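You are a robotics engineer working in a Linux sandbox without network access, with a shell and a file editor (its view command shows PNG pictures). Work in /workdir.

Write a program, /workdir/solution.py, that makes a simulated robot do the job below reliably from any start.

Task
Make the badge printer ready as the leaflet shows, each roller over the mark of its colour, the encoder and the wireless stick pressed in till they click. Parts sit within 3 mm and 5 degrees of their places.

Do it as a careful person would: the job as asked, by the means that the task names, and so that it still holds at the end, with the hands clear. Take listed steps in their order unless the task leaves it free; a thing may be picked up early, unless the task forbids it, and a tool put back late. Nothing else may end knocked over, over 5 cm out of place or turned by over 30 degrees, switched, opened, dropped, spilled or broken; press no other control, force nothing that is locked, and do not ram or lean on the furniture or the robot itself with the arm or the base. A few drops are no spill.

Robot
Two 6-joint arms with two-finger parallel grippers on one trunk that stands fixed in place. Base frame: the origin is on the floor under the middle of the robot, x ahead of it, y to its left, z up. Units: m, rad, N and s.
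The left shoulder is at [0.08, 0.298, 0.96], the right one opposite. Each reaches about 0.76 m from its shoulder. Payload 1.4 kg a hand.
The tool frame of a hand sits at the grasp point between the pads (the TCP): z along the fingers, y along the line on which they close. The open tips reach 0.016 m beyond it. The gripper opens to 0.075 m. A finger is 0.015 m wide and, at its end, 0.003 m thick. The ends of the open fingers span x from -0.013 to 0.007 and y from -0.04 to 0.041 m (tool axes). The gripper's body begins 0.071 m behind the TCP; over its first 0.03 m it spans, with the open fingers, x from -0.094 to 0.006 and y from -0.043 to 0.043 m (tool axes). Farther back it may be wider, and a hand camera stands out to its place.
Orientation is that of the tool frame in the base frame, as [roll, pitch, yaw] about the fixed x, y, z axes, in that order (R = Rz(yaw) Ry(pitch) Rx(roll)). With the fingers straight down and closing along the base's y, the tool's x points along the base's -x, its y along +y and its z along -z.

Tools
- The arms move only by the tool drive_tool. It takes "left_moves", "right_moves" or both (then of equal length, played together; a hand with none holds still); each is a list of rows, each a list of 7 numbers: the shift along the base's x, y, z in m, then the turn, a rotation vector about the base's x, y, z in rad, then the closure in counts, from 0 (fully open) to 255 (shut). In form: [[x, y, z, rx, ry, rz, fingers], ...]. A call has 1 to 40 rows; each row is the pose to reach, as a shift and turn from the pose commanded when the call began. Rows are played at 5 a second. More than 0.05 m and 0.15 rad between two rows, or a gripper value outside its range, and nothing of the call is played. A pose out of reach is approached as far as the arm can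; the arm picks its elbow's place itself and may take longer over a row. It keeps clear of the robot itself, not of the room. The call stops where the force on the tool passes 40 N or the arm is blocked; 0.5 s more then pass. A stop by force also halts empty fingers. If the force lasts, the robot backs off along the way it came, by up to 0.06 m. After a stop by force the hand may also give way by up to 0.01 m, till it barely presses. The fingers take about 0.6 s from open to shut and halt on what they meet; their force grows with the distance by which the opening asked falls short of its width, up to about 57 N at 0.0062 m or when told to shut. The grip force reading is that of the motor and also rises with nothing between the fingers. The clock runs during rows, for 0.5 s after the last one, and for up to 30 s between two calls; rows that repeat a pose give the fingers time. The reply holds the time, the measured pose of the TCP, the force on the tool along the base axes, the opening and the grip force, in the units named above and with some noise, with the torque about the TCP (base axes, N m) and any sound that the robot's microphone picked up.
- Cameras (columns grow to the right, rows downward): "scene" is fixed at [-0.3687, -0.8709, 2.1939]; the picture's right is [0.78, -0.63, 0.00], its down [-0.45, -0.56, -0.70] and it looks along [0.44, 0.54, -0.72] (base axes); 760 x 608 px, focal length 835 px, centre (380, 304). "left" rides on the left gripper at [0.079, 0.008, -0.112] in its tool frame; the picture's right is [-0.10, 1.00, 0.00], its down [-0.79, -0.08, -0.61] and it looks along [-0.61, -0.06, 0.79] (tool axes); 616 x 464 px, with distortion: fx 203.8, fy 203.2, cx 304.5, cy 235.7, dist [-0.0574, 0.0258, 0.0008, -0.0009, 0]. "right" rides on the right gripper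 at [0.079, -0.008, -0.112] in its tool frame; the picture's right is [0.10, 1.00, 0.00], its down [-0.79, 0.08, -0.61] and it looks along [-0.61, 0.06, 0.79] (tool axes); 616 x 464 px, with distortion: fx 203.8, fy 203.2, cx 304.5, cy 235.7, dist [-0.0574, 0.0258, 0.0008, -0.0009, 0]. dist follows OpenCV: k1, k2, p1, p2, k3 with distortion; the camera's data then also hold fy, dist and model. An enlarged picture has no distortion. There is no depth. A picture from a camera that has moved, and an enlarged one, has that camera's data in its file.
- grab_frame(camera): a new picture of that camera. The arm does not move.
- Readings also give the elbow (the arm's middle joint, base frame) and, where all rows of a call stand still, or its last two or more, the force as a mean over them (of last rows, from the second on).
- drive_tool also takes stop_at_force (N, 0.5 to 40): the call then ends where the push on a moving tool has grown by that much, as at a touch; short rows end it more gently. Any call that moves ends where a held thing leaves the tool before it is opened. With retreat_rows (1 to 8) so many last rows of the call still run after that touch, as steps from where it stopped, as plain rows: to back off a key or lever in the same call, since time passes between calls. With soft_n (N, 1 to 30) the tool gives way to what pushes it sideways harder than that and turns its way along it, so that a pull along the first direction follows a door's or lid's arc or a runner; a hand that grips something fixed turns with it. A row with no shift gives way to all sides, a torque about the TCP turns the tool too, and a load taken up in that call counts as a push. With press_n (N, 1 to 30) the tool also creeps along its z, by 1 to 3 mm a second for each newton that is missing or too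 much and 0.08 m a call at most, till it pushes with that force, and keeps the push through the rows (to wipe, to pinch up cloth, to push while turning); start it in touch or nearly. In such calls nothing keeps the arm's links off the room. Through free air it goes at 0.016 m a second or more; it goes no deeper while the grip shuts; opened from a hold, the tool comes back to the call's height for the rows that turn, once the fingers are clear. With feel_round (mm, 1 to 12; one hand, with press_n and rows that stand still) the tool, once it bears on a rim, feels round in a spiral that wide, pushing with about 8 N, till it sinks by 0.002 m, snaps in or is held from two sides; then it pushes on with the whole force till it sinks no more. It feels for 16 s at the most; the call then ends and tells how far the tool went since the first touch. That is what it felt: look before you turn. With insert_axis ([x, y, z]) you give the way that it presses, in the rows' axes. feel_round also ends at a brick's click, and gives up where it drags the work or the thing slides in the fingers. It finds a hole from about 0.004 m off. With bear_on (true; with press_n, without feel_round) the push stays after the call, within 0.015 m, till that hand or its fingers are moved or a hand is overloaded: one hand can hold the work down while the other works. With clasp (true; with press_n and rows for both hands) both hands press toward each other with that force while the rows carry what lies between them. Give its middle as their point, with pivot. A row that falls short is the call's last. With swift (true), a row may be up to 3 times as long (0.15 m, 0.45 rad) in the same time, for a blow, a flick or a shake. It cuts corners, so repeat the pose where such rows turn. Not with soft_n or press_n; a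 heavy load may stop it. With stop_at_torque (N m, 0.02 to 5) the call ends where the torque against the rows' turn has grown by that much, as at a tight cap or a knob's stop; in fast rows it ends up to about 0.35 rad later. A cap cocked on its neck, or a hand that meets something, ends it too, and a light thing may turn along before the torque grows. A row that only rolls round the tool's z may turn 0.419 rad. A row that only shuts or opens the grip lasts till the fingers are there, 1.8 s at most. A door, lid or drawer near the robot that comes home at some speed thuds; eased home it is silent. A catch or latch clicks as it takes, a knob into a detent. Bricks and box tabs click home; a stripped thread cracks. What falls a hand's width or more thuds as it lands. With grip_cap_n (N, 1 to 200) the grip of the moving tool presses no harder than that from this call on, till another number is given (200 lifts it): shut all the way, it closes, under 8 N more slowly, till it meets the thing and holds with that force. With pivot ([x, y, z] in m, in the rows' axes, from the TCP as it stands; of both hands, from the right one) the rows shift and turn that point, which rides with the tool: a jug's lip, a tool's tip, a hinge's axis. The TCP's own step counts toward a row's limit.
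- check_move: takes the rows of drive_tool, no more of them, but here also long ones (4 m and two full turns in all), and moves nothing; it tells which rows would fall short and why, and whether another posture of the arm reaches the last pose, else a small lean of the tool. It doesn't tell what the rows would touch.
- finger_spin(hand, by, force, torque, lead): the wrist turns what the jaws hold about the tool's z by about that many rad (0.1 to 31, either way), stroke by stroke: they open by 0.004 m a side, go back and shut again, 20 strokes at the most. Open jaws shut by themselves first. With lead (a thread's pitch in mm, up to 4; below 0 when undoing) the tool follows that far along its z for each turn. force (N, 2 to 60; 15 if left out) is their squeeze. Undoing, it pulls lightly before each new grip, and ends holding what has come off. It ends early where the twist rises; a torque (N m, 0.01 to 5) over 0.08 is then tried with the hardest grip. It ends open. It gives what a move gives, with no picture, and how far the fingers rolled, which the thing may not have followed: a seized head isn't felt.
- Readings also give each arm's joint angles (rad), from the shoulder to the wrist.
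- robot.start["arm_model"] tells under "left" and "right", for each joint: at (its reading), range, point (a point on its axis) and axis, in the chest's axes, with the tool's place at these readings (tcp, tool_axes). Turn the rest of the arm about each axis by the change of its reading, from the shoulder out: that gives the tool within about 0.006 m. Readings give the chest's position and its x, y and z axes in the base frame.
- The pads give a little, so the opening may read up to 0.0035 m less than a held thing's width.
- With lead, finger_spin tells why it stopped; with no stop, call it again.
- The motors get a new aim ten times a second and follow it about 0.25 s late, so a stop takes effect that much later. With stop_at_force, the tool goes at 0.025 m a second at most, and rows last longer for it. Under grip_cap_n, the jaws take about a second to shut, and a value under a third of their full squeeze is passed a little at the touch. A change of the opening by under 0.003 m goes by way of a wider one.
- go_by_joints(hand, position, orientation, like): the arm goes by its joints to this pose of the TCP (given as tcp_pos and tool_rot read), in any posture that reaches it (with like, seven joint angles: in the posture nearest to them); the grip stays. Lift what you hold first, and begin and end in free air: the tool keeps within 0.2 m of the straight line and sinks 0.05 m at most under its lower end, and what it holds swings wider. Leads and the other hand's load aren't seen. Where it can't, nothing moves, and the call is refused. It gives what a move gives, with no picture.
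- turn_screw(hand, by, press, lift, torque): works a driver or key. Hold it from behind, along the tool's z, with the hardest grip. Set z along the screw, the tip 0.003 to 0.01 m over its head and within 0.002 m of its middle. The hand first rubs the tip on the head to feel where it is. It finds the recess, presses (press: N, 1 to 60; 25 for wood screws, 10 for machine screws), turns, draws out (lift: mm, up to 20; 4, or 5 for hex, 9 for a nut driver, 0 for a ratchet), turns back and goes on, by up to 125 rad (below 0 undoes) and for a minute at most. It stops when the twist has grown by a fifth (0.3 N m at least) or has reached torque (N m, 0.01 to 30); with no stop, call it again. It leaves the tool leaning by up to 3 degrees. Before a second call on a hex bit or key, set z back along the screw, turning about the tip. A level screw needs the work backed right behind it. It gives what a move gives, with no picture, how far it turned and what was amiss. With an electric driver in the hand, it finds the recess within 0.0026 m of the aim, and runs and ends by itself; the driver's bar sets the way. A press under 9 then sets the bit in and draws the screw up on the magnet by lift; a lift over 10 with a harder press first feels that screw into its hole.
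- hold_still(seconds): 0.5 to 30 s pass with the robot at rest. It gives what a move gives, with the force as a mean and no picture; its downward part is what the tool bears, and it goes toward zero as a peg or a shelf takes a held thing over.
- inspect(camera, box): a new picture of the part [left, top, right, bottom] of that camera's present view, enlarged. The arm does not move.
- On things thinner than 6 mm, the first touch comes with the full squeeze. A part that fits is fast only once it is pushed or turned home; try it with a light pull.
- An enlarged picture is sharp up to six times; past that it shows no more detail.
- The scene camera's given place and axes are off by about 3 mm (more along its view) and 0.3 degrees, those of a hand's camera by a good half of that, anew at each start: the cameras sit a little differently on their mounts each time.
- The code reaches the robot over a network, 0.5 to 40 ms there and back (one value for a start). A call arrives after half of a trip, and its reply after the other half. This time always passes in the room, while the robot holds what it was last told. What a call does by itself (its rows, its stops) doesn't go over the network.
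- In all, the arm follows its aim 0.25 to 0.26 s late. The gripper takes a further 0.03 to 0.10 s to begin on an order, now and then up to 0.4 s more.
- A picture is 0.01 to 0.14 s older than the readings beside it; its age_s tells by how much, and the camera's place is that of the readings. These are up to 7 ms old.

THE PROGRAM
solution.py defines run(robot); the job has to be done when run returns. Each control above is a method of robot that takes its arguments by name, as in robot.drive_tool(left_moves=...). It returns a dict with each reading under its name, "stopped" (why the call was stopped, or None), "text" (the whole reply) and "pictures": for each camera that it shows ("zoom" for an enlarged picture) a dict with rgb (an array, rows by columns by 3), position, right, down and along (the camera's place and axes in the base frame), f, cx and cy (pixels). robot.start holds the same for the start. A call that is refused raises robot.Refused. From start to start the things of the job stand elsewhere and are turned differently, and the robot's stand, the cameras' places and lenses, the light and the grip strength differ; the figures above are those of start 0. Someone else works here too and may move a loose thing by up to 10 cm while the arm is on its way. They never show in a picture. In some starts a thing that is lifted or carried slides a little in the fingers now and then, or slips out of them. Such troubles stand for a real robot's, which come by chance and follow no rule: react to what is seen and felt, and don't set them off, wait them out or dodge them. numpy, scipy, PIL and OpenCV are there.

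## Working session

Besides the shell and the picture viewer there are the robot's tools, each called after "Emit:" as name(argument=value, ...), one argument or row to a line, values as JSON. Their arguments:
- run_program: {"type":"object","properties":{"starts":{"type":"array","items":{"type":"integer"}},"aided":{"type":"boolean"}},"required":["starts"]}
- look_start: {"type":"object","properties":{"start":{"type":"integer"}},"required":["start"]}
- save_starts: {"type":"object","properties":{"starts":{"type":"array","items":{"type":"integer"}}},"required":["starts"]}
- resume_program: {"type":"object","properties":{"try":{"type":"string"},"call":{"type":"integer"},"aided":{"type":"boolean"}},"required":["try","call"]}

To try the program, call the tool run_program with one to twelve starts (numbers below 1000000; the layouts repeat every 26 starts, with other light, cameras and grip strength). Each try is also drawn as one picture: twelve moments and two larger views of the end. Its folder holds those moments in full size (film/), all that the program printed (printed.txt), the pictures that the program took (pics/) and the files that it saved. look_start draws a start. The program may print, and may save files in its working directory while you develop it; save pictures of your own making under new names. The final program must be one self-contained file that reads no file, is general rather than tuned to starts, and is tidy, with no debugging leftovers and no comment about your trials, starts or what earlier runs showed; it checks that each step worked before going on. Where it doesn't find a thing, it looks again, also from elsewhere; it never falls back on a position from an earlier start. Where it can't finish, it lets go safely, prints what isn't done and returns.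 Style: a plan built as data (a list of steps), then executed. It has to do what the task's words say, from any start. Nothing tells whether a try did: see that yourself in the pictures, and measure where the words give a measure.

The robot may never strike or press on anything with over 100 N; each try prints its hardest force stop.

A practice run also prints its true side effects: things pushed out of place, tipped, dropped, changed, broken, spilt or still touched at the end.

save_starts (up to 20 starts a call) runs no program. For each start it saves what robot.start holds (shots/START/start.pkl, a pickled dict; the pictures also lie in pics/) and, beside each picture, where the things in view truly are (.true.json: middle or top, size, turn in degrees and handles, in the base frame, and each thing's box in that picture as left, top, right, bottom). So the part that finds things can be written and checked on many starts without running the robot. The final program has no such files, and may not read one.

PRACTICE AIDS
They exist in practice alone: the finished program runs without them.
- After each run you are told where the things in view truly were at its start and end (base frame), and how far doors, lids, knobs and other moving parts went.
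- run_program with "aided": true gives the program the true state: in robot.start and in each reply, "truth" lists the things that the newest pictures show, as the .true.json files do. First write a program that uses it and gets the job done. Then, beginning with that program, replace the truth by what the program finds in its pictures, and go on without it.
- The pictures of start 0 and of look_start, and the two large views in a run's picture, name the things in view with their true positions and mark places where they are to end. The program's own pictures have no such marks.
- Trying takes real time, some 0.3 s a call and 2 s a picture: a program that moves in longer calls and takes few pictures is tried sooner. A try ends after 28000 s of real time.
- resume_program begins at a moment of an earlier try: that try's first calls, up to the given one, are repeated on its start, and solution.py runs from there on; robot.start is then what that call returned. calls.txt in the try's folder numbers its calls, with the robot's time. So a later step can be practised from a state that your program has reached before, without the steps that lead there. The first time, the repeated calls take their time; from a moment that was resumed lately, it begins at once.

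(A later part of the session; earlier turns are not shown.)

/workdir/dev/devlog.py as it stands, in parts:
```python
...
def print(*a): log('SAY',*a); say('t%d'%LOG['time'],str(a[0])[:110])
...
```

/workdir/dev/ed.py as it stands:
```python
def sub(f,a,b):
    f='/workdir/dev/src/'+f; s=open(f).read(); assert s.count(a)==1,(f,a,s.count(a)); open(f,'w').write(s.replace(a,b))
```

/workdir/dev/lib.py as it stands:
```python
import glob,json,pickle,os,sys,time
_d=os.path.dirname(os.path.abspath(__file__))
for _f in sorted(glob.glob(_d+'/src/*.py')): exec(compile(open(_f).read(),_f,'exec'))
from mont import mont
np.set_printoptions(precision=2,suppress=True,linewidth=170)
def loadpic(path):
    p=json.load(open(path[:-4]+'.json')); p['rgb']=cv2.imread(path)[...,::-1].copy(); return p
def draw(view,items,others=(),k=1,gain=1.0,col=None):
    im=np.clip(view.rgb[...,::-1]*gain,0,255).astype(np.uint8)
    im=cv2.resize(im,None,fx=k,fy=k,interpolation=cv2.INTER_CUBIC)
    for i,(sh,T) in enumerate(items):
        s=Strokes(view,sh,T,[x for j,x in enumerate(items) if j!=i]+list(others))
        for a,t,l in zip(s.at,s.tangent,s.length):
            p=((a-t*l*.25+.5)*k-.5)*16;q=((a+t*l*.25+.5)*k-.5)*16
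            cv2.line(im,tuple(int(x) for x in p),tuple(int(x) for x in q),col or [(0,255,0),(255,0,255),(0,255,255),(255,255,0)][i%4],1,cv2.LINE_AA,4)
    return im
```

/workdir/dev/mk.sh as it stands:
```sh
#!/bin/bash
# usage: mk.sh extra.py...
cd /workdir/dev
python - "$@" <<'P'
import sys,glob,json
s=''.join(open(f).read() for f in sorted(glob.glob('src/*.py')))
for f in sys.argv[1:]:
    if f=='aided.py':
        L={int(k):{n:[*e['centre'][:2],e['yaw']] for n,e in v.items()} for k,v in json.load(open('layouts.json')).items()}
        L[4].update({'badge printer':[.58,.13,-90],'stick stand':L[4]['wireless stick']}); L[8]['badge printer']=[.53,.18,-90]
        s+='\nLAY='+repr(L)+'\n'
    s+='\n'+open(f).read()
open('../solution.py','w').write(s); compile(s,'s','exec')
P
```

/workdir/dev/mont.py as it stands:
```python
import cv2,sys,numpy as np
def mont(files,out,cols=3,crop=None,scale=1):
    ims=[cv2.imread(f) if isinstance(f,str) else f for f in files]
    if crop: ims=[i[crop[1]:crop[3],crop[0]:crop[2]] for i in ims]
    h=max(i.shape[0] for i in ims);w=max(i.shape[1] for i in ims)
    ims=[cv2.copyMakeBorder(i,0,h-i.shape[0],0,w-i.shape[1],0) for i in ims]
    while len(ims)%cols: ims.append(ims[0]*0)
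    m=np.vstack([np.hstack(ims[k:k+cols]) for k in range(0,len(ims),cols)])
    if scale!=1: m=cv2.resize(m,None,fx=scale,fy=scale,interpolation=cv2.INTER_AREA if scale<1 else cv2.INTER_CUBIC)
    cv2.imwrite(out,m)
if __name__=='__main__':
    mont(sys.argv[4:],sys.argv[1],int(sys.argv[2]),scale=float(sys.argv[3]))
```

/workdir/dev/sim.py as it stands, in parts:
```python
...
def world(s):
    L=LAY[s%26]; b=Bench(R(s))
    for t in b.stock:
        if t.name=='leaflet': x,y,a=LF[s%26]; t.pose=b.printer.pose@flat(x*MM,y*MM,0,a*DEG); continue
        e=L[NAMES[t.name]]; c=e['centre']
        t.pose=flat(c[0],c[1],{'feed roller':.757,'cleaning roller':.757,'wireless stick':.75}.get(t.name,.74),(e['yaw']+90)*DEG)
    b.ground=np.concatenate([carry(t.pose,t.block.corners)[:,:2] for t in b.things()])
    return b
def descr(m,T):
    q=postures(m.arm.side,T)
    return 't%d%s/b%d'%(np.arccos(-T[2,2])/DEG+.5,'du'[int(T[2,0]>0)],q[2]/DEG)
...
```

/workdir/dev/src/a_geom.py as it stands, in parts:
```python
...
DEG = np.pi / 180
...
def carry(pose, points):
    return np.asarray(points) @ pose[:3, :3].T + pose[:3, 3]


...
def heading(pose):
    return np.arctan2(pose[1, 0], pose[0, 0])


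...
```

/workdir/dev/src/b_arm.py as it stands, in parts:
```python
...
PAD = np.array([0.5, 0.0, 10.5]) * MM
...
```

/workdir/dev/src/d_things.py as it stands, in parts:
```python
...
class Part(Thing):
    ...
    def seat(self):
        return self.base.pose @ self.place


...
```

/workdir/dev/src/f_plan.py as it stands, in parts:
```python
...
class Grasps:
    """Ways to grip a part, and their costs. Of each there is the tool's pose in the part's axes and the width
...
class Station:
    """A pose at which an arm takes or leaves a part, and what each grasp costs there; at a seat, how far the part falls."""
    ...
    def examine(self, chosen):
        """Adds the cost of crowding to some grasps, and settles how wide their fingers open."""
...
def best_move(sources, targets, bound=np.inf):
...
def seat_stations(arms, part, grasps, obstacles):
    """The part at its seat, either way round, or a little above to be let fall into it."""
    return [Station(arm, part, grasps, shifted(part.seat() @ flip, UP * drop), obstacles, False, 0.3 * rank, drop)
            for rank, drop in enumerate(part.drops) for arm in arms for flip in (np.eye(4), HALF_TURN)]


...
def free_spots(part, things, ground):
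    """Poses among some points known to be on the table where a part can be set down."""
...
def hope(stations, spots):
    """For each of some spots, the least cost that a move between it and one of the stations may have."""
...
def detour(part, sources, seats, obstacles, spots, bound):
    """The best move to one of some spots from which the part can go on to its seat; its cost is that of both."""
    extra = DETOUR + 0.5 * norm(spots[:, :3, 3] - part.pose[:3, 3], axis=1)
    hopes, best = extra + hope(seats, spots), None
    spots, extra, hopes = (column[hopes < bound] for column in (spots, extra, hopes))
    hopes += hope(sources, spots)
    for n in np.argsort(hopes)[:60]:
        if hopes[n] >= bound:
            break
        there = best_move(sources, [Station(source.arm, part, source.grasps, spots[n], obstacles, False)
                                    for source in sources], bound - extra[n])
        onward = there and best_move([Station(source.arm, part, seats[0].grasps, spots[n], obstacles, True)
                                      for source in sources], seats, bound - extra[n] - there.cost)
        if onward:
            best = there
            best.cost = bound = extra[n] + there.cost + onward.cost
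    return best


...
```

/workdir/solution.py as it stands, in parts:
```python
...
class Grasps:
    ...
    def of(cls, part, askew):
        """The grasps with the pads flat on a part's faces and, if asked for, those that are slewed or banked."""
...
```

```bash
cd /workdir/dev; cat src/c_vision.py; cat fake.py; cat top.py; cat exp8.py
```

```text
# ---------------------------------------------------------------- fitting shapes to pictures

def tint(colours):
    """The hue and saturation of colours, whatever their brightness."""
    logs = np.log(colours + np.float32(6))
    return logs - logs.mean(-1, keepdims=True)


PAINT_TINTS = np.nan_to_num(tint(PAINT_RGB * 110))


def likeness(tints, paints, lenience=1.0):
    """How well tints suit paints, from 0 to 1; gloss and shade may weaken a tint."""
    wanted = PAINT_TINTS[paints]
    size = norm(wanted, axis=-1)
    share = np.clip(np.sum(tints * wanted, -1) / (size ** 2 + 1e-6), 0.5, 1.25)
    return 1 / (1 + (norm(tints - share[..., None] * wanted, axis=-1) / (0.26 + 0.1 * size) / lenience) ** 4)


def table_tint(rgb):
    """The commonest tint in the brighter half of a picture."""
    colours = cv2.blur(rgb, (5, 5))[::6, ::6].reshape(-1, 3).astype(np.float32)
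    tints = tint(colours[colours.sum(1) >= np.median(colours.sum(1))])
    best = np.median(tints, 0)
    for width in (0.1, 0.05, 0.03):
        best = np.average(tints, 0, np.exp(-0.5 * np.sum((tints - best) ** 2, 1) / width ** 2) + 1e-9)
    return best


class View:
    """A picture without distortion, the pose of its camera, and the tint that grey has in it."""

    def __init__(self, picture, pose=None, grey=None):
        self.rgb = picture["rgb"]
        self.grey = table_tint(self.rgb) if grey is None else grey
        self.f = picture["f"]
        self.centre = np.array([picture["cx"], picture["cy"]]) - 0.5
        self.size = np.array(self.rgb.shape[1::-1])
        self.pose = camera_pose(picture) if pose is None else pose
        self.soft = cv2.GaussianBlur(self.rgb.astype(np.float32), (0, 0), 0.6)

    def project(self, points):
        """Pixels and depths of points."""
        local = (points - self.pose[:3, 3]) @ self.pose[:3, :3]
        depth = local[..., 2]
        return self.f * local[..., :2] / np.maximum(depth, 1e-4)[..., None] + self.centre, depth

    def rays(self, pixels):
        return unit(np.c_[(pixels - self.centre) / self.f, np.ones(len(pixels))]) @ self.pose[:3, :3].T

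    def holds(self, pixels, margin=0):
        return np.all((pixels > margin) & (pixels < self.size - 1 - margin), -1)

    def sample(self, pixels):
        grid = pixels.reshape(len(pixels), -1, 2).astype(np.float32)
        colours = cv2.remap(self.soft, grid, None, cv2.INTER_LINEAR, borderMode=cv2.BORDER_REPLICATE)
        return colours.reshape(pixels.shape[:-1] + (3,))


def camera_pose(picture):
    u, _, v = np.linalg.svd(np.array([picture["right"], picture["down"], picture["along"]]).T)
    return frame(picture["position"], u @ v)


class Strokes:
    """The short pieces of a shape's edges that a view should show."""

    def __init__(self, view, shape, pose, others=(), length=14.0, most=700):
        self.view = view
        eye = view.pose[:3, 3]
        e = shape.edges
        a, b = carry(pose, e[:, :3]), carry(pose, e[:, 3:6])
        n1, n2 = e[:, 6:9] @ pose[:3, :3].T, e[:, 9:12] @ pose[:3, :3].T
        facing1, facing2 = np.sum(n1 * (eye - a), 1) > 0, np.sum(n2 * (eye - a), 1) > 0
        contour = facing1 != facing2
        (pa, da), (pb, db) = view.project(a), view.project(b)
        keep = contour | (facing1 & facing2 & (e[:, 12] == 0) & (e[:, 13] < 0.7 * MM))
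        keep &= (np.minimum(da, db) > 0.02) & (view.holds(pa) | view.holds(pb))
        keep &= norm(pb - pa, axis=1) > 1.5
        keep = np.flatnonzero(keep)
        pixels = norm(pb - pa, axis=1)[keep]
        length = max(length, pixels.sum() / (2 * most))
        counts = np.maximum(np.round(pixels / length), 1).astype(int)
        index = np.repeat(keep, counts)
        parts = np.repeat(counts, counts)
        share = (np.arange(len(index)) - np.repeat(np.cumsum(counts) - counts, counts) + 0.5) / parts
        points = a[index] + share[:, None] * (b - a)[index]
        tangent = unit((pb - pa)[index])
        normal = np.c_[-tangent[:, 1], tangent[:, 0]]
        at = view.project(points)[0]
        rays = view.rays(np.r_[at, at + 0.4 * normal, at - 0.4 * normal])
        distance, face, paint = (x.reshape((3, len(at)) + x.shape[1:])
                                 for x in cast([(shape, pose), *others], eye, rays))
        own = norm(points - eye, axis=1)
        slack = 0.3 * MM + 4 * own / view.f
        seam = (paint[1] == paint[2]) & (np.sum(face[1] * face[2], 1) > 0.93)
        seam &= np.abs(np.minimum(distance[1], 9) - np.minimum(distance[2], 9)) < slack
        shown = (distance[0] > own - 0.3 * MM) & ~seam & view.holds(at, 3)

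        sides = n1[index] + n2[index]
        outward = unit(np.cross((b - a)[index], points - eye))
        outward *= np.sign(np.sum(outward * sides, 1))[:, None]
        rounding = np.where(contour[index, None], outward - sides, unit(sides) - sides)
        points = points + rounding * (e[index, 13] * (e[index, 12] == 0))[:, None]
        shade = 0.55 + 0.45 * np.clip(face[..., 2], 0, 1)
        colour = PAINT_RGB[paint] * shade[..., None]
        step = np.nan_to_num((colour[1] - colour[2]) / (colour[1] + colour[2]).mean(1, keepdims=True))

        self.points, self.tangent, self.normal = points[shown], tangent[shown], normal[shown]
        self.step = step[shown]
        self.paints, self.known = paint[1:, shown], np.isfinite(distance[1:, shown])
        self.length = (norm(pb - pa, axis=1)[index] / parts)[shown]
        self.weight = np.clip(self.length / length, 0.2, 1.0)
        self.at, depth = view.project(self.points)
        # How each stroke moves in the picture for a nudge of the shape in its own axes.
        rows = np.zeros((len(depth), 2, 3))
        rows[:, 0, 0] = rows[:, 1, 1] = view.f
        rows[:, :, 2] = view.centre - self.at
        rows = rows / depth[:, None, None] @ view.pose[:3, :3].T @ pose[:3, :3]
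        local = carry(inv(pose), self.points)
        self.flow = np.concatenate([rows, np.cross(local[:, None], rows)], 2)
        self.slopes = np.einsum("nk,nkj->nj", self.normal, self.flow)

    def edges(self, reach, keep=5):
        """Offsets and strengths (0 to 1) of the best edges across each stroke."""
        if not len(self.at):
            return np.zeros((2, 0, keep))
        across = np.arange(-reach - 2, reach + 3)
        along = np.linspace(-0.42, 0.42, 7) * self.length[:, None]
        grid = (self.at[:, None, None] + across[None, :, None, None] * self.normal[:, None, None]
                + along[:, None, :, None] * self.tangent[:, None, None])
        profile = self.view.sample(grid).mean(2)
        change = profile[:, 2:] - profile[:, :-2]
        size = norm(change, axis=2) + 1e-6
        left, middle, right = size[:, :-2], size[:, 1:-1], size[:, 2:]
        peak = (middle > left) & (middle >= right)
        place = across[2:-2] + 0.5 * (left - right) / np.minimum(left - 2 * middle + right, -1e-6)
        contrast = middle / (profile[:, 2:-2].mean(2) + 25)
        agreement = np.einsum("nkc,nc->nk", change[:, 1:-1], unit(self.step)) / middle
        trust = np.clip(norm(self.step, axis=1) / 0.5, 0, 0.92)[:, None]
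        strength = peak * contrast ** 2 / (contrast ** 2 + 0.07 ** 2)
        strength *= 1 - trust + trust * np.clip((agreement - 0.1) / 0.65, 0, 1)
        tints = np.pad(tint(profile) - self.view.grey, ((0, 0), (1, 1), (0, 0)), "edge")
        for side, paints, known in zip((tints[:, 6:], tints[:, :-6]), self.paints, self.known):
            strength[known] *= 0.15 + 0.85 * likeness(side[known], paints[known, None])
        best = np.argsort(-strength, 1)[:, :keep]
        return np.take_along_axis(np.where(peak, place, 0), best, 1), np.take_along_axis(strength, best, 1)


class Fit:
    """A fitted pose, what the pictures tell about it, and the share of edges that were seen."""

    def __init__(self, pose, information=None, quality=0.0, count=0.0):
        self.pose, self.quality, self.count = pose, quality, count
        self.information = np.zeros((6, 6)) if information is None else information
        self.merit = quality * count / (count + 3)


def settle(steps, slopes, weight, places, strengths, mean, precision, widths):
    """Improves several guesses of a nudge at once, pulling strokes onto the nearest edges."""
    for width in widths:
        miss = places - (steps @ slopes.T)[:, :, None]
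        likely = strengths * np.exp(-0.5 * (miss / width) ** 2)
        total = likely.sum(2) + 0.12
        pull = weight / total / max(width, 0.8) ** 2
        share = likely.sum(2) * pull
        information = np.einsum("hn,ni,nj->hij", share, slopes, slopes, optimize=True)
        push = ((likely * places).sum(2) * pull) @ slopes + 4 * precision @ mean
        steps = np.linalg.solve(information + 4 * precision, push[..., None])[..., 0]
    away = steps - mean
    score = np.log(total / 0.12) @ weight - 2 * np.einsum("hi,ij,hj->h", away, precision, away)
    return steps, score, information, np.minimum(likely.sum(2), 1)


def align(views, shape, prior, covariance, others=(), start=None, rounds=3, guesses=1500):
    """Fits a shape to the edges in some views, from a prior pose with its covariance."""
    random = np.random.default_rng(0)
    covariance = covariance + spread(0.01, 0.002)
    precision = inv(covariance)
    root = np.linalg.cholesky(covariance)
    fit = Fit(prior if start is None else start)
    for left in range(rounds - 1, -1, -1):
        strokes = [Strokes(view, shape, fit.pose, others) for view in views]
        slopes = np.concatenate([s.slopes for s in strokes])
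        weight = np.concatenate([s.weight for s in strokes])
        if len(slopes) < 6:
            return Fit(fit.pose)
        scale = (0.12, 0.4, 1.0)[min(left, 2)]
        scatter = scale * np.percentile(norm(slopes @ root, axis=1), 75)
        reach = int(np.clip(3 * scatter + 3, 4, 45))
        places, strengths = np.concatenate([s.edges(reach, 4 + reach // 8) for s in strokes], 1)
        steps = np.zeros((1, 6))
        width = np.clip(scatter / 3, 1.2, 5.0)
        if left and scatter > 1.0:
            bins = np.arange(-reach, reach + 1)
            table = (strengths[:, None] * np.exp(-0.5 * ((places[:, None] - bins[:, None]) / width) ** 2)).max(2)
            tried = random.normal(size=(guesses, 6)) @ root.T * scale
            cells = np.clip(np.round(tried @ slopes.T).astype(int) + reach, 0, 2 * reach)
            order = np.argsort(-table[np.arange(len(slopes)), cells] @ weight)
            steps = np.r_[steps, tried[order[:15]]]
        widths = np.r_[np.geomspace(width, 0.8, 6), 0.8]
        steps, score, information, seen = settle(
            steps, slopes, weight, places, strengths, offset(fit.pose, prior), precision, widths)
        best = score.argmax()
        fit = Fit(fit.pose @ nudge(steps[best]), information[best] / 4,
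                  seen[best] @ weight / weight.sum(), seen[best] @ weight)
    return fit


def align_widely(views, shape, prior, covariance, others):
    """Like align, for a doubt so wide that it takes several starts."""
    starts = np.random.default_rng(0).multivariate_normal(np.zeros(6), covariance, 14)
    return max((align(views, shape, prior, covariance, others, start=prior @ nudge(start), rounds=4) for start in starts),
               key=lambda fit: fit.merit)
# a crude stand-in robot for smoke tests: perfect arms, blank pictures, a survey that knows
import sys,pickle,os,json,numpy as np
N=int(sys.argv[1]); sys.argv=sys.argv[:1]
import sim
os.chdir('/tmp'); g={}; exec(compile(open('/workdir/solution.py').read(),'/workdir/solution.py','exec'),g); globals().update({k:v for k,v in g.items() if not k.startswith('__')})
class R:
    class Refused(Exception): pass
    def __init__(s,n):
        s.start=pickle.load(open('/workdir/shots/%d/start.pkl'%n,'rb'))
        s.T={h:frame(s.start[h+'_tcp_pos'],from_angles(s.start[h+'_tool_rot'])) for h in SIDES}; s.aim=dict(s.T); s.gap={h:.075 for h in SIDES}; s.t=0
    def reply(s):
        r=dict(time=s.t,stopped=None,text='time snap')
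        for h in SIDES: r.update({h+'_tcp_pos':s.T[h][:3,3].tolist(),h+'_tool_rot':to_angles(s.T[h]),h+'_finger_gap':s.gap[h],h+'_wrist_force':[0,0,0],h+'_joint angles':[0]*7})
        return r
    def go_by_joints(s,hand,position,orientation,like): s.T[hand]=s.aim[hand]=frame(position,from_angles(orientation)); return s.reply()
    def hold_still(s,seconds): return s.reply()
    def inspect(s,camera,box):
        k=616/(box[2]-box[0]); p=dict(s.start['pictures'][camera]); p.update(rgb=np.zeros((462,616,3),np.uint8),f=p['f']*k,cx=(p['cx']-box[0])*k,cy=(p['cy']-box[1])*k); return dict(s.reply(),pictures=dict(zoom=p))
    def drive_tool(s,left_moves=None,right_moves=None,**k):
        h='left' if left_moves else 'right'; rows=np.array(left_moves or right_moves); assert 0<len(rows)<=40
        d=np.diff(np.r_[np.zeros((1,7)),rows],axis=0); assert norm(d[:,:3],axis=1).max()<.05 and norm(d[:,3:6],axis=1).max()<.15,d
        a=s.aim[h]; s.T[h]=s.aim[h]=frame(a[:3,3]+rows[-1,:3],turn(rows[-1,3:6])@a[:3,:3]); s.t+=len(rows)*.2+.5
        s.gap[h]=.075*(1-rows[-1,6]/255) if rows[-1,6]<255 else g.get('WIDTH',0); return s.reply()
g['_align' if '_align' in g else 'align']=lambda views,shape,prior,cov,others=(),**k: Fit(prior,np.linalg.inv(spread(.1,.1)),.9,100)
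pm=g['plan_move']
def pm2(*a):
    m=pm(*a); g['WIDTH']=m.width if m else 0; return m
g['plan_move']=pm2
W={t.name:t.pose for t in sim.world(N).stock}
def study(self,views):
    for t in self.stock:
        if t.pose is None: self.put(t,W[t.name],level_doubt(2,1))
        t.merit=1
Bench.study=study
g['run'](R(N))
from sim import *
def topview(b,extra=(),S=700):
    im=np.full((int(.75*S),int(1.3*S),3),235,np.uint8)
    px=lambda p: (int((0.72-p[1])*S),int((0.95-p[0])*S))
    for a in b.arms:
        for r in (.55,.65,.75): cv2.circle(im,px(a.shoulder[:3,3]),int(r*S),(180,180,180),1)
    for t in b.things():
        h=cv2.convexHull(np.array([px(p) for p in carry(t.pose,t.block.corners)]))
        cv2.polylines(im,[h],True,(0,0,0),1); cv2.putText(im,t.name.split()[-1][:4],px(t.pose[:3,3]),0,.4,(200,0,0))
    for sh,T,col in extra:
        cv2.polylines(im,[cv2.convexHull(np.array([px(p) for p in carry(T,sh.corners)]))],True,col,1)
    return im
if __name__=='__main__':
    ims=[]
    for s in map(int,sys.argv[1:]):
        im=topview(world(s)); cv2.putText(im,str(s),(5,20),0,.7,(0,0,255),2); ims.append(im)
    cv2.imwrite('ov.png',np.vstack([np.hstack(ims[i:i+2]) for i in range(0,len(ims),2)]))

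def run(robot):
  try:
    job=Job(robot); job.survey(); arm=job.arms[1]; part=job.parts['card stack']; job.arms[0].fold(job.blocks())
    def where(tag):
        before=part.pose
        arm.glide(shifted(arm.tool,UP*.05))
        view=arm.picture(WHOLE); part.merit=0; job.search([(arm,view)],part,.3); job.look_at(arm,part)
        part.pose=part.pose@half_turns(before,part.pose)
        say(tag,'moved',f6([*(part.pose-before)[:2,3]/MM,(heading(part.pose)-heading(before))/DEG]),'merit %.2f'%part.merit,'now',f6([*part.pose[:2,3]/MM,heading(part.pose)/DEG]))
    def touch_pose(point,gap,rolls,azs,height=0.0,shift=(0,0,0)):
        best=[]
        base=np.arctan2(point[1]+.3,point[0]-.06)
        for az,tilt,roll in product(azs,range(0,81,5),rolls):
            R=hand_rotation(base+az*DEG,tilt*DEG)@turn((0,0,roll*DEG))
            tips=fingers(gap).corners; tips=tips[tips[:,2]>.015]@R.T; low=tips[tips[:,2]<tips[:,2].min()+.0005].mean(0)
            T=frame(point-low,R); c=awkwardness(arm,T,.03)+awkwardness(arm,shifted(T,shift),.03)
            if np.isfinite(c):
                r=arm.room(arm.joints_for(shifted(T,UP*.003))[None],gap*MM,job.scene())[0]
                if r>.6: best.append((c+4*(1-r)**2,az,tilt,roll,T))
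        b=min(best,key=lambda b:b[0]); say('  pose',f6(b[:4])); return b[4]
    def pressed(goals,force):
        route=np.concatenate([arm.line(a,b) for a,b in zip([arm.tool]+goals,goals)])
        sag=arm.sag.copy(); arm.sag=sag+arm.bearing(route[0],-UP*force); arm.follow(route,.004); arm.sag=sag
    def approach(point_of,gap,rolls,azs,shift=(0,0,0)):
        arm.opening=gap*MM; T=touch_pose(point_of(),gap,rolls,azs,shift=shift); rel=inv(part.pose)@T
        arm.travel(shifted(T,UP*.04),job.blocks()); job.look_at(arm,part)
        arm.glide(shifted(part.pose@rel,UP*.008)); arm.glide(shifted(part.pose@rel,-UP*.001))
    inward=lambda: unit(np.array([.06,-.3,0])-part.pose[:3,3]*(1,1,0))
    # A: one tip on the top, drawn inward
    for force in (4,9):
        approach(lambda: part.pose[:3,3]+UP*.02,0,range(-105,106,15),(-10,0,10),inward()*.025)
        pressed([shifted(arm.tool,inward()*.025)],force); where('A%d'%force)
    # B: two tips on the top, turned
    if norm(part.pose[:2,3]-(.06,-.3))<.72:
        approach(lambda: part.pose[:3,3]+UP*.02+inward()*.005,40,(0,),(10,15,20))
        c=carry(arm.tool,[0,0,.016]); G=frame(c+inward()*.005)@spin(2,-25*DEG)@frame(-c)
        pressed([G@arm.tool],7); where('B')
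    # D: a push at the side, near a corner
    x=np.sign(inward()@part.pose[:3,0])*.02
    side=lambda: carry(part.pose,[x,-.043-.018,.008])
    approach(side,0,range(-105,106,15),(-10,0,10,20),part.pose[:3,1]*.05)
    arm.glide(shifted(arm.tool,part.pose[:3,1]*.05)); where('D')
    # C: a pinch at a corner
    cs=[(sx,sy) for sx in (1,-1) for sy in (1,-1)]
    sx,sy=max(cs,key=lambda c: (part.pose[:3,:2]@c)@inward()); d=part.pose[:3,:2]@(sx,sy)/2**.5
    az=(np.arctan2(-d[1],-d[0])-np.arctan2(-inward()[1],-inward()[0]))/DEG
    corner=carry(part.pose,[sx*.027,sy*.043,.006])
    best=[]
    for tilt in range(0,61,5):
        R=hand_rotation(np.arctan2(-d[1],-d[0]),tilt*DEG); tips=fingers(0).corners; tips=tips[tips[:,2]>.015]@R.T; low=tips[tips[:,2]<tips[:,2].min()+.0005].mean(0)
        T=frame(corner-d*.014-low,R); c=awkwardness(arm,T,.03)
        if np.isfinite(c) and arm.room(arm.joints_for(T)[None],.075,job.scene())[0]>.4: best.append((c,tilt,T))
    c,tilt,T=min(best,key=lambda b:b[0]); say('corner az %.0f tilt %d'%(az,tilt)); rel=inv(part.pose)@T
    arm.opening=.075; arm.travel(shifted(T,UP*.04),job.blocks()); job.look_at(arm,part); arm.glide(shifted(part.pose@rel,UP*.02)); arm.glide(part.pose@rel)
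    arm.set_fingers(0); say('gap',arm.gap); arm.picture(WHOLE); arm.glide(shifted(arm.tool,UP*.02)); say('gap',arm.gap); arm.picture(WHOLE); arm.glide(shifted(arm.tool,-UP*.02)); arm.set_fingers(.075); where('C')
  except Exception: say(traceback.format_exc()[-600:])
  finally: pickle.dump({k:v for k,v in LOG.items() if k!='job'},open('log.pkl','wb'))
```

```bash
cd /workdir/dev; python top.py 4 7 8 11 15 19; python sim.py 4
```

```text
4 P(0.58,0.13) 15s hood:L3.6 w14 t30d/b54>t30d/b54 + L0.7 w56 t35d/b54>t35d/b58 | stac:FAIL | catc:R3.6 w60 t25d/b51>t25d/b74 + L0.7 w3 t20d/b51>t20d/b49
```

View /workdir/dev/ov.png

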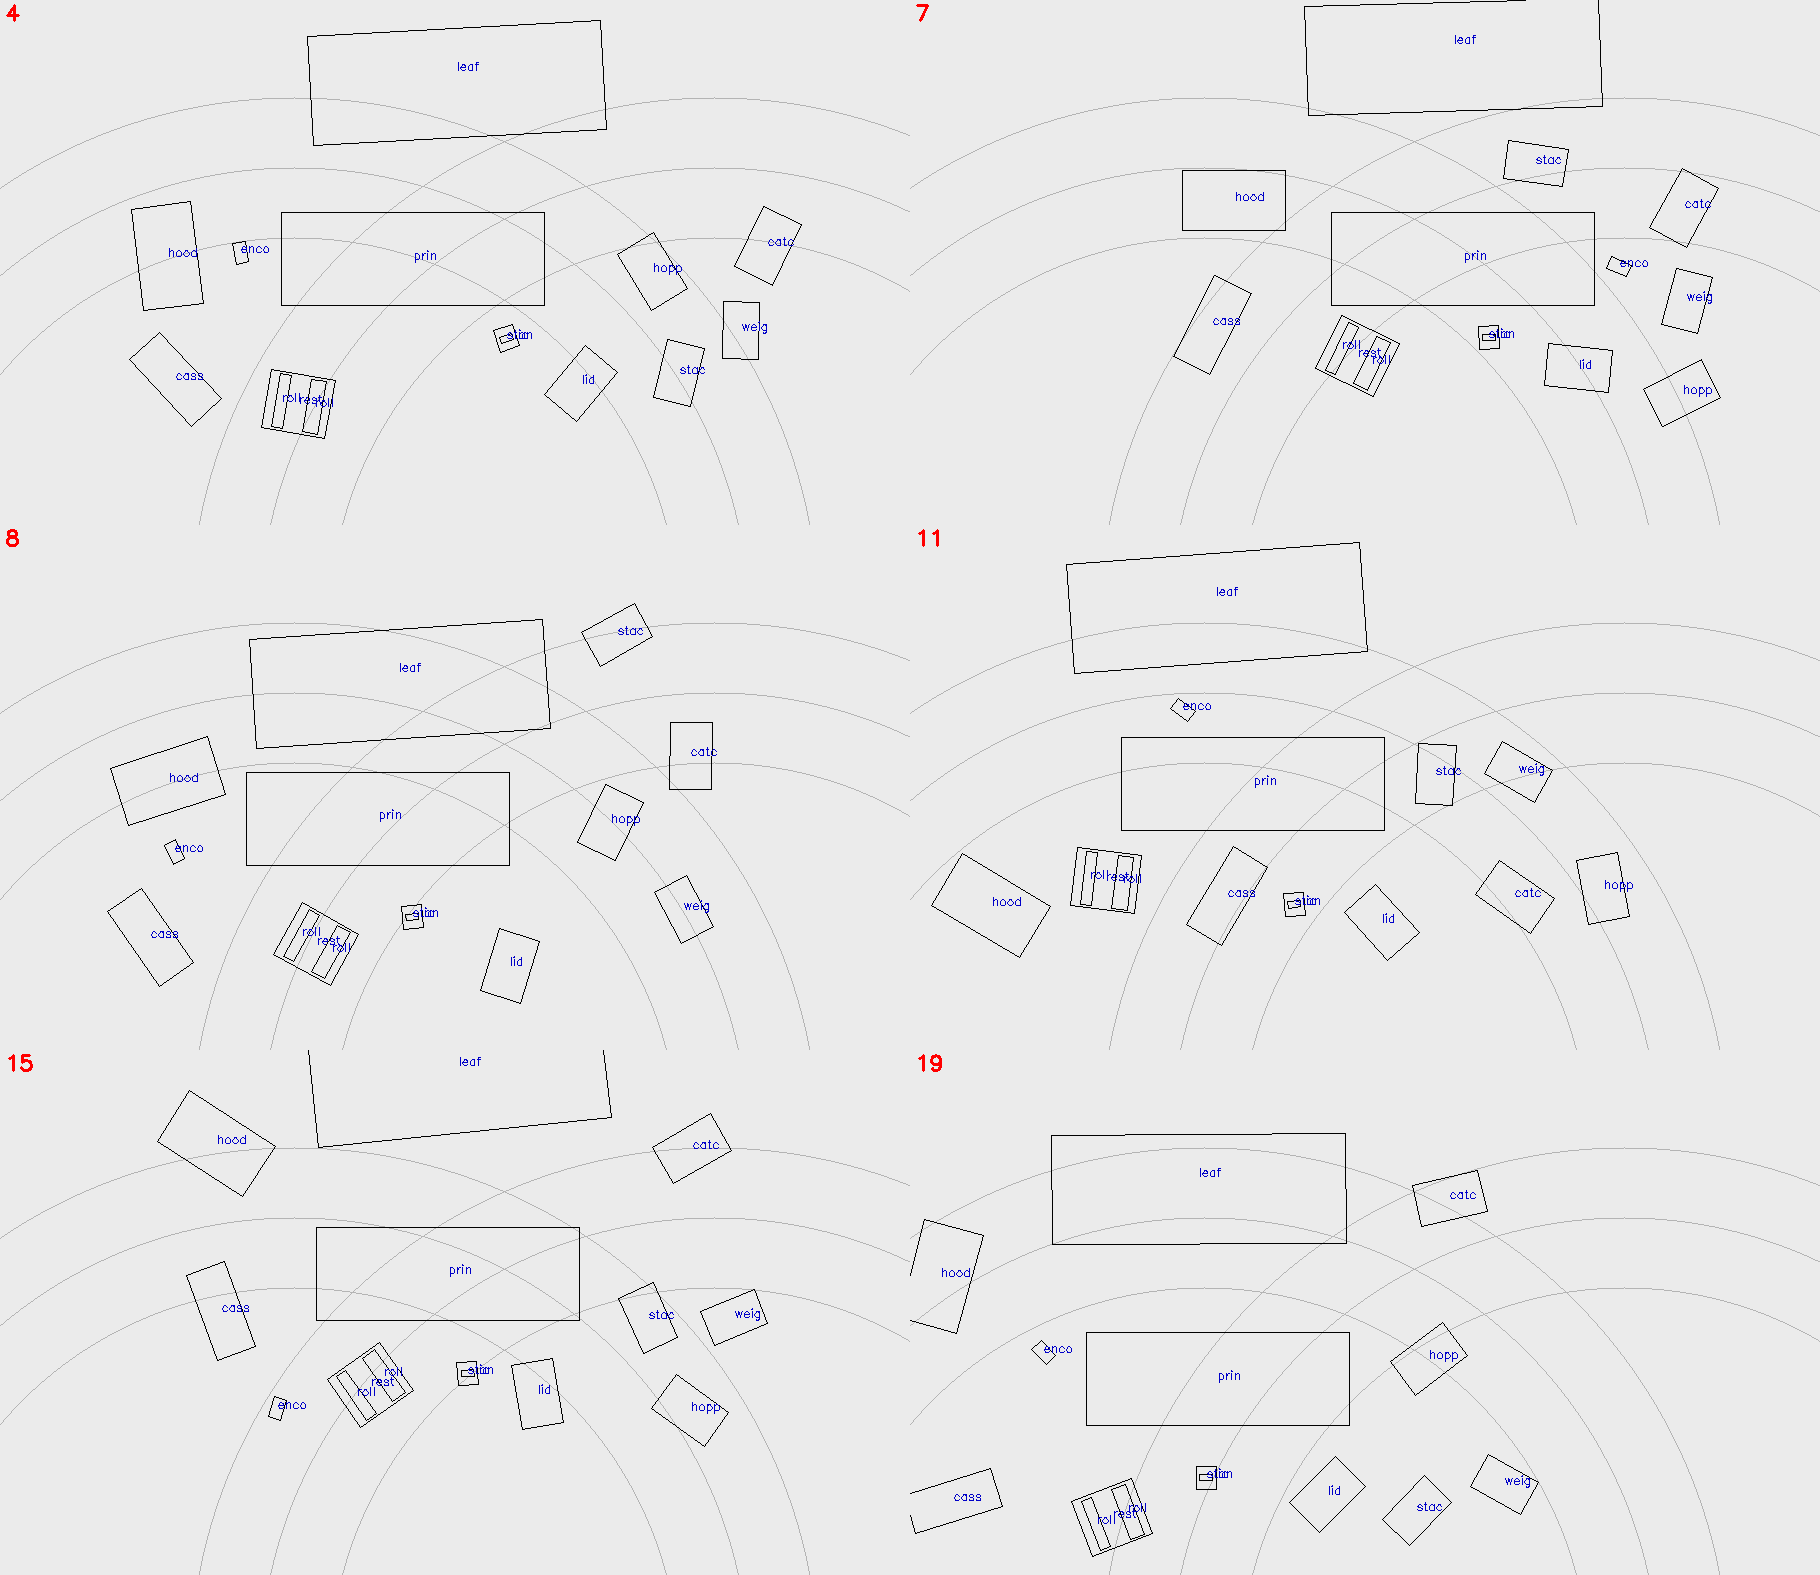

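```bash
cd /workdir/dev; cat lib.py; cat > t46.py <<'E'
from sim import *
s=int(sys.argv[1]); b=world(s)
for n,p in b.parts.items():
    if n=='card stack': break
    p.pose=p.seat()
things=b.things(); obstacles=[(t.shape,t.pose) for t in things if t is not p]
g=Grasps.of(p,False)
seats=seat_stations(b.arms,p,g,obstacles)
for st in seats:
    st.examine(np.arange(len(st.costs)))
    c=st.costs+g.costs; o=np.argsort(c)[:4]
    print(st.arm.name,'drop',st.drop,[ '%.1f %s y%d z%.1f'%(c[k],descr(st,st.tools[k]),carry(g.held[k],PAD)[1]*1000,carry(g.held[k],PAD)[2]*1000) for k in o if np.isfinite(c[k])])
sources=[Station(a,p,g,p.pose,obstacles,True) for a in b.arms]
for st in sources:
    st.examine(np.arange(len(st.costs)))
    c=st.costs+g.costs; o=np.argsort(c)[:4]
    print('src',st.arm.name,np.isfinite(c).sum(),[ '%.1f %s y%d z%.1f'%(c[k],descr(st,st.tools[k]),carry(g.held[k],PAD)[1]*1000,carry(g.held[k],PAD)[2]*1000) for k in o if np.isfinite(c[k])])
spots=free_spots(p,things,b.ground); print(len(spots),(spots[:,2,2]<.5).sum())
h1=hope(seats,spots); h2=hope(sources,spots)
for m in (spots[:,2,2]<.5, spots[:,2,2]>.5):
    o=np.flatnonzero(m)[np.argsort((h1+h2)[m])[:12]]
    for k in o: print(np.round(spots[k,:3,3],3),'%.0f'%(heading(spots[k])/DEG),'%.1f %.1f'%(h1[k],h2[k]))
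E
python t46.py 4
```

```text
import glob,json,pickle,os,sys,time
_d=os.path.dirname(os.path.abspath(__file__))
for _f in sorted(glob.glob(_d+'/src/*.py')): exec(compile(open(_f).read(),_f,'exec'))
from mont import mont
np.set_printoptions(precision=2,suppress=True,linewidth=170)
def loadpic(path):
    p=json.load(open(path[:-4]+'.json')); p['rgb']=cv2.imread(path)[...,::-1].copy(); return p
def draw(view,items,others=(),k=1,gain=1.0,col=None):
    im=np.clip(view.rgb[...,::-1]*gain,0,255).astype(np.uint8)
    im=cv2.resize(im,None,fx=k,fy=k,interpolation=cv2.INTER_CUBIC)
    for i,(sh,T) in enumerate(items):
        s=Strokes(view,sh,T,[x for j,x in enumerate(items) if j!=i]+list(others))
        for a,t,l in zip(s.at,s.tangent,s.length):
            p=((a-t*l*.25+.5)*k-.5)*16;q=((a+t*l*.25+.5)*k-.5)*16
            cv2.line(im,tuple(int(x) for x in p),tuple(int(x) for x in q),col or [(0,255,0),(255,0,255),(0,255,255),(255,255,0)][i%4],1,cv2.LINE_AA,4)
    return im
left drop 0.024 []
left drop 0.024 []
right drop 0.024 []
right drop 0.024 []
left drop 0.03 []
left drop 0.03 []
right drop 0.03 ['3.5 t65d/b36 y8 z18.0', '3.7 t70d/b43 y8 z18.0', '5.9 t60d/b28 y8 z18.0']
right drop 0.03 ['3.5 t65d/b36 y-8 z18.0', '3.7 t70d/b43 y-8 z18.0', '5.9 t60d/b28 y-8 z18.0']
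left drop 0.036000000000000004 []
left drop 0.036000000000000004 []
right drop 0.036000000000000004 ['2.4 t70d/b43 y0 z18.0', '2.5 t75d/b49 y0 z18.0', '2.5 t75d/b49 y8 z18.0', '2.5 t70d/b42 y8 z15.5']
right drop 0.036000000000000004 ['2.4 t70d/b43 y0 z18.0', '2.5 t75d/b49 y0 z18.0', '2.5 t75d/b49 y-8 z18.0', '2.5 t70d/b42 y-8 z15.5']
left drop 0.042 []
left drop 0.042 []
right drop 0.042 ['2.5 t75d/b49 y0 z15.5', '2.5 t70d/b42 y0 z15.5', '2.6 t80d/b55 y0 z15.5', '2.6 t75d/b49 y0 z18.0']
right drop 0.042 ['2.5 t75d/b49 y0 z15.5', '2.5 t70d/b42 y0 z15.5', '2.6 t80d/b55 y0 z15.5', '2.6 t75d/b49 y0 z18.0']
src left 12 ['2.2 t55d/b38 y30 z18.0', '2.6 t55d/b33 y18 z18.0', '2.7 t55d/b38 y30 z15.5', '3.1 t50d/b28 y30 z15.5']
src right 225 ['0.0 t0d/b83 y0 z15.5', '0.0 t5d/b90 y0 z15.5', '0.0 t5u/b76 y0 z15.5', '0.0 t10d/b96 y0 z15.5']
9948 7420
[0.37 0.05 0.78] 23 2.5 2.9
[ 0.57 -0.28  0.78] -23 2.5 2.9
[ 0.57 -0.28  0.78] -158 2.5 2.9
[ 0.57 -0.3   0.78] -158 2.5 2.9
[ 0.55 -0.12  0.78] -135 2.5 2.9
[ 0.42 -0.28  0.78] 180 2.5 2.9
[0.42 0.07 0.78] 23 2.5 2.9
[ 0.45 -0.23  0.78] -158 2.5 2.9
[ 0.45 -0.2   0.78] 0 2.5 2.9
[ 0.45 -0.2   0.78] 23 2.5 2.9
[ 0.45 -0.2   0.78] -158 2.5 2.9
[ 0.45 -0.17  0.78] 23 2.5 2.9
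[0.37 0.07 0.74] -113 5.1 0.0
[ 0.4  -0.25  0.74] -158 5.1 0.0
[ 0.4  -0.25  0.74] 23 5.1 0.0
[ 0.4  -0.25  0.74] 0 5.1 0.0
[ 0.4  -0.25  0.74] 180 5.1 0.0
[ 0.52 -0.2   0.74] 0 5.1 0.0
[ 0.52 -0.15  0.74] 0 5.1 0.0
[ 0.4  -0.23  0.74] 0 5.1 0.0
[ 0.55 -0.25  0.74] -158 5.1 0.0
[ 0.47 -0.23  0.74] 158 5.1 0.0
[ 0.47 -0.23  0.74] 23 5.1 0.0
[ 0.47 -0.23  0.74] 0 5.1 0.0
```

```bash
cd /workdir/dev; python - <<'E'
from ed import sub
sub('src/f_plan.py','''    for n in np.argsort(hopes)[:60]:
        if hopes[n] >= bound:
            break
        there = best_move(sources, [Station(source.arm, part, source.grasps, spots[n], obstacles, False)
                                    for source in sources], bound - extra[n])
        onward = there and best_move([Station(source.arm, part, seats[0].grasps, spots[n], obstacles, True)
                                      for source in sources], seats, bound - extra[n] - there.cost)
        if onward:
''','''    for count, n in enumerate(np.argsort(hopes)[:400]):
        if hopes[n] >= bound - count / 200:
            break
        onward = best_move([Station(source.arm, part, seats[0].grasps, spots[n], obstacles, True)
                            for source in sources], seats, bound - extra[n])
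        there = onward and best_move(sources, [Station(source.arm, part, source.grasps, spots[n], obstacles, False)
                                               for source in sources], bound - extra[n] - onward.cost)
        if there:
''')
E
(python sim.py 4 2 5 9 > o1.txt &  python sim.py 3 10 12 16 > o2.txt; wait); cat o1.txt o2.txt
```

```text
4 P(0.58,0.13) 23s hood:L3.6 w14 t30d/b54>t30d/b54 + L0.7 w56 t35d/b54>t35d/b58 | stac:FAIL | catc:R3.6 w60 t25d/b51>t25d/b74 + L0.7 w3 t20d/b51>t20d/b49
2 P(0.58,0.03) 31s stac:R4.6 w54 t40u/b67>t40u/b25 d42 | catc:R4.5 w3 t30d/b45>t30d/b68 + L0.8 w3 t25d/b57>t25d/b55
5 P(0.58,0.13) 24s stac:R6.0 w54 t40d/b100>t50u/b59 STAND + R2.5 w54 t20u/b67>t70d/b43 d36 | catc:R5.6 w60 t50d/b39>t50d/b89 + L0.7 w3 t20d/b51>t20d/b49
9 P(0.58,0.03) 39s enco:L3.7 w18 t35d/b131>t35d/b42 d3 | stac:R6.4 w54 t40d/b107>t50u/b81 STAND + R2.8 w54 t15u/b78>t75d/b42 d36 | catc:R5.8 w60 t55d/b44>t55d/b94 + L0.8 w3 t25d/b55>t25d/b55
3 P(0.58,0.03) 43s hopp:R4.9 w31 t60d/b31>t60d/b103 | stac:R7.1 w54 t0d/b84>t0d/b94 + R4.6 w54 t40u/b78>t40u/b25 d42 | catc:R3.7 w60 t25d/b55>t25d/b99 + L0.8 w3 t25d/b52>t25d/b55
10 P(0.58,0.13) 22s stac:R6.5 w54 t40d/b40>t50u/b63 STAND + R2.5 w54 t20u/b60>t70d/b43 d36 | catc:R4.1 w3 t25d/b50>t25d/b90 + L0.7 w3 t20d/b53>t20d/b49
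12 P(0.58,0.03) 33s stac:R6.9 w54 t30d/b120>t60u/b86 STAND + R2.8 w54 t15u/b99>t75d/b42 d36 | weig:R4.3 w31 t55d/b45>t55d/b86 d6 skew-19/0 | catc:R3.8 w60 t25d/b47>t25d/b91 + L0.8 w3 t25d/b52>t25d/b55
16 P(0.63,0.13) 21s cass:L3.6 w29 t45d/b80>t45d/b50 d3 | hood:L6.2 w14 t55d/b45>t55d/b90 + L1.3 w56 t45d/b58>t45d/b57 | hopp:R5.9 w60 t35d/b51>t35d/b62 + R2.2 w2 t45d/b57>t45d/b43 | stac:R10.8 w61 t55d/b42>t35u/b65 STAND skew-17/0 + R4.4 w54 t5u/b51>t85d/b32 d42 | catc:R3.7 w60 t15d/b52>t15d/b61 + L1.0 w3 t30d/b51>t30d/b46Traceback (most recent call last):
  File "<stdin>", line 2, in <module>
  File "/workdir/dev/ed.py", line 2, in sub
    f='/workdir/dev/src/'+f; s=open(f).read(); assert s.count(a)==1,(f,a,s.count(a)); open(f,'w').write(s.replace(a,b))
                               ~~~~^^^
FileNotFoundError: [Errno 2] No such file or directory: '/workdir/dev/src/src/f_plan.py'
```

```bash
cd /workdir/dev; python - <<'E'
from ed import sub
sub('f_plan.py','''    for n in np.argsort(hopes)[:60]:
        if hopes[n] >= bound:
            break
        there = best_move(sources, [Station(source.arm, part, source.grasps, spots[n], obstacles, False)
                                    for source in sources], bound - extra[n])
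        onward = there and best_move([Station(source.arm, part, seats[0].grasps, spots[n], obstacles, True)
                                      for source in sources], seats, bound - extra[n] - there.cost)
        if onward:
''','''    for count, n in enumerate(np.argsort(hopes)[:400]):
        if hopes[n] >= bound - count / 200:
            break
        onward = best_move([Station(source.arm, part, seats[0].grasps, spots[n], obstacles, True)
                            for source in sources], seats, bound - extra[n])
        there = onward and best_move(sources, [Station(source.arm, part, source.grasps, spots[n], obstacles, False)
                                               for source in sources], bound - extra[n] - onward.cost)
        if there:
''')
E
(python sim.py 4 2 5 9 > o1.txt &  python sim.py 3 10 12 16 > o2.txt; wait); cat o1.txt o2.txt
```

```text
4 P(0.58,0.13) 16s hood:L3.6 w14 t30d/b54>t30d/b54 + L0.7 w56 t35d/b54>t35d/b58 | stac:R8.3 w54 t45d/b134>t45u/b62 STAND + R2.5 w54 t20u/b79>t70d/b43 d36 | catc:R3.6 w60 t25d/b51>t25d/b74 + L0.7 w3 t20d/b51>t20d/b49
2 P(0.58,0.03) 24s stac:R4.6 w54 t40u/b67>t40u/b25 d42 | catc:R4.5 w3 t30d/b45>t30d/b68 + L0.8 w3 t25d/b57>t25d/b55
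5 P(0.58,0.13) 21s stac:R6.0 w54 t40d/b100>t50u/b59 STAND + R2.5 w54 t20u/b67>t70d/b43 d36 | catc:R5.6 w60 t50d/b39>t50d/b89 + L0.7 w3 t20d/b51>t20d/b49
9 P(0.58,0.03) 29s enco:L3.7 w18 t35d/b131>t35d/b42 d3 | stac:R6.4 w54 t40d/b107>t50u/b81 STAND + R2.8 w54 t15u/b78>t75d/b42 d36 | catc:R5.8 w60 t55d/b44>t55d/b94 + L0.8 w3 t25d/b55>t25d/b55
3 P(0.58,0.03) 34s hopp:R4.9 w31 t60d/b31>t60d/b103 | stac:R7.1 w54 t0d/b84>t0d/b94 + R4.6 w54 t40u/b78>t40u/b25 d42 | catc:R3.7 w60 t25d/b55>t25d/b99 + L0.8 w3 t25d/b52>t25d/b55
10 P(0.58,0.13) 21s stac:R6.5 w54 t40d/b41>t50u/b48 STAND + R2.5 w54 t20u/b54>t70d/b43 d36 | catc:R4.1 w3 t25d/b50>t25d/b90 + L0.7 w3 t20d/b53>t20d/b49
12 P(0.58,0.03) 26s stac:R6.9 w54 t30d/b120>t60u/b86 STAND + R2.8 w54 t15u/b99>t75d/b42 d36 | weig:R4.3 w31 t55d/b45>t55d/b86 d6 skew-19/0 | catc:R3.8 w60 t25d/b47>t25d/b91 + L0.8 w3 t25d/b52>t25d/b55
16 P(0.63,0.13) 20s cass:L3.6 w29 t45d/b80>t45d/b50 d3 | hood:L6.2 w14 t55d/b45>t55d/b90 + L1.3 w56 t45d/b58>t45d/b57 | hopp:R5.9 w60 t35d/b51>t35d/b62 + R2.2 w2 t45d/b57>t45d/b43 | stac:R10.8 w61 t55d/b42>t35u/b65 STAND skew-17/0 + R4.4 w54 t5u/b51>t85d/b32 d42 | catc:R3.7 w60 t15d/b52>t15d/b61 + L1.0 w3 t30d/b51>t30d/b46
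```

```bash
cd /workdir/dev; sed -i 's/m.width if m else 0/m.held_width if m else 0/' fake.py; ./mk.sh devlog.py; timeout 550 python fake.py 5 2>&1 | tail -20; grep -E "PLAN|RELEASE|DONE" /tmp/log.txt | cut -c1-200 | head -40
```

```text
t1026 hood: it does not go in
t2221 card weight: it does not go in
t3043 card weight: it does not go in
t3864 card weight: it does not go in
t4686 card weight: it does not go in
t5507 card weight: it does not go in
t6329 card weight: it does not go in
t7150 card weight: it does not go in
t7164 Stopped: too many attempts have failed. Not done: lay the weight on the cards; put the lid on the hopper; stan
PLAN feed roller left cost0.5 w22 gap 39 tilt25d q[-12  28 110  18   6  13] -> tilt25d q[-17  53  50  53  -7 -15] to [580.0 156.0 815.0]  c20 0.1s
RELEASE cost0.2 gap31 drop0.0 at[580.0 156.0 0.0] wanted [580.0 156.0 0.0]
DONE feed roller True [-0.0 -0.0 0.0 0.0 0.0 0.0] t48
PLAN cleaning roller left cost0.7 w16 gap 34 tilt30d q[ -3  28 112  12  11  20] -> tilt30d q[-23  53  51  48 -11 -20] to [580.0 104.0 818.0]  c42 0.1s
RELEASE cost0.5 gap25 drop0.003 at[580.0 104.0 0.0] wanted [580.0 104.0 0.0]
DONE cleaning roller True [0.0 0.0 0.0 0.0 0.0 0.0] t81
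PLAN encoder left cost1.6 w18 gap 36 tilt30d q[-44  28 112  11 -10 -17] -> tilt30d q[-20  50  56  46 -10 -17] to [580.0 130.0 805.0]  c62 0.1s
RELEASE cost1.2 gap21 drop0.003 at[580.0 130.0 0.0] wanted [580.0 130.0 0.0]
DONE encoder True [0.0 0.0 0.0 0.0 0.0 0.0] t114
PLAN ribbon cassette left cost2.2 w29 gap 47 tilt25d q[ 16  42  83  57 -25 -95] -> tilt25d q[-14  49  49  57  -6 -13] to [580.0 130.0 832.0]  c81 0.1s
RELEASE cost0.9 gap38 drop0.003 at[580.0 130.0 180.0] wanted [580.0 130.0 180.0]
DONE ribbon cassette True [0.0 -0.0 0.0 0.0 0.0 0.0] t162
PLAN hood left cost2.8 w56 gap 74 tilt65d q[ 15  70  41   4 -11  -5] -> tilt65d q[-24  31  99 -13 -22 -11] to [580.0 130.0 802.0]  c110 0.0s
RELEASE cost1.3 gap65 drop0.0 at[580.0 130.0 0.0] wanted [580.0 130.0 0.0]
RELEASE cost5.5 gap65 dropNone at[580.6 422.7 0.0] wanted [588.1 125.2 0.5]
PLAN hood left cost0.7 w56 gap 74 tilt35d q[15 44 72 31  9 12] -> tilt35d q[-20  42  59  46 -12 -17] to [580.0 130.0 802.0]  c607 0.0s
RELEASE cost0.3 gap65 drop0.0 at[580.0 130.0 0.0] wanted [580.0 130.0 0.0]
DONE hood True [0.0 0.0 0.0 0.0 0.0 0.0] t1182
PLAN hopper right cost1.5 w2 gap 19 tilt35d q[14 56 57 32  5  7] -> tilt35d q[29 54 45 49 16 25] to [580.0 -1.0 802.0]  c684 0.1s
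RELEASE cost0.5 gap11 drop0.0 at[580.0 -1.0 0.0] wanted [580.0 -1.0 0.0]
DONE hopper True [0.0 -0.0 0.0 0.0 0.0 0.0] t1236
PLAN card stack right cost6.0 w54 gap 72 tilt40d q[ 11  38 100   9 -23 -31] -> tilt50u q[-10  64  59  69 -49  74] to [505.6 -202.3 783.0] STAND c717 7.4s
RELEASE cost0.5 gap63 dropNone at[505.6 -202.3 0.0] wanted [505.6 -202.3 0.0]
PLAN card stack right cost2.5 w54 gap 72 tilt20u q[ -3  51  67  63 -20  87] -> tilt70d q[ 16  62  43  38 -65 -50] to [580.0 -1.0 841.0]  c740 0.3s
RELEASE cost2.3 gap63 drop0.036000000000000004 at[580.0 -1.0 180.0] wanted [580.0 -1.0 180.0]
DONE card stack True [0.0 -0.0 0.0 0.0 0.0 0.0] t1405
PLAN card weight right cost1.7 w28 gap 46 tilt45d q[  2  37 108 -10  -1  -1] -> tilt45d q[35 53 52 36 24 26] to [580.0 -1.0 825.0]  c824 0.0s
RELEASE cost0.7 gap37 drop0.0 at[580.0 -1.0 0.0] wanted [580.0 -1.0 0.0]
RELEASE cost3.0 gap37 dropNone at[605.6 -127.3 0.0] wanted [594.4 9.0 -1.1]
PLAN card weight right cost1.7 w28 gap 46 tilt45d q[21 53 74 10 15 15] -> tilt45d q[35 53 52 36 24 26] to [580.0 -1.0 825.0]  c1234 0.0s
RELEASE cost0.7 gap37 drop0.0 at[580.0 -1.0 0.0] wanted [580.0 -1.0 0.0]
RELEASE cost3.0 gap37 dropNone at[605.6 -127.3 0.0] wanted [594.4 9.0 -1.1]
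PLAN card weight right cost1.7 w28 gap 46 tilt45d q[21 53 74 10 15 15] -> tilt45d q[35 53 52 36 24 26] to [580.0 -1.0 825.0]  c1645 0.0s
RELEASE cost0.7 gap37 drop0.0 at[580.0 -1.0 0.0] wanted [580.0 -1.0 0.0]
RELEASE cost3.0 gap37 dropNone at[605.6 -127.3 0.0] wanted [594.4 9.0 -1.1]
PLAN card weight right cost1.7 w28 gap 46 tilt45d q[21 53 74 10 15 15] -> tilt45d q[35 53 52 36 24 26] to [580.0 -1.0 825.0]  c2056 0.0s
RELEASE cost0.7 gap37 drop0.0 at[580.0 -1.0 0.0] wanted [580.0 -1.0 0.0]
RELEASE cost3.0 gap37 dropNone at[605.6 -127.3 0.0] wanted [594.4 9.0 -1.1]
PLAN card weight right cost1.7 w28 gap 46 tilt45d q[21 53 74 10 15 15] -> tilt45d q[35 53 52 36 24 26] to [580.0 -1.0 825.0]  c2467 0.0s
RELEASE cost0.7 gap37 drop0.0 at[580.0 -1.0 0.0] wanted [580.0 -1.0 0.0]
```

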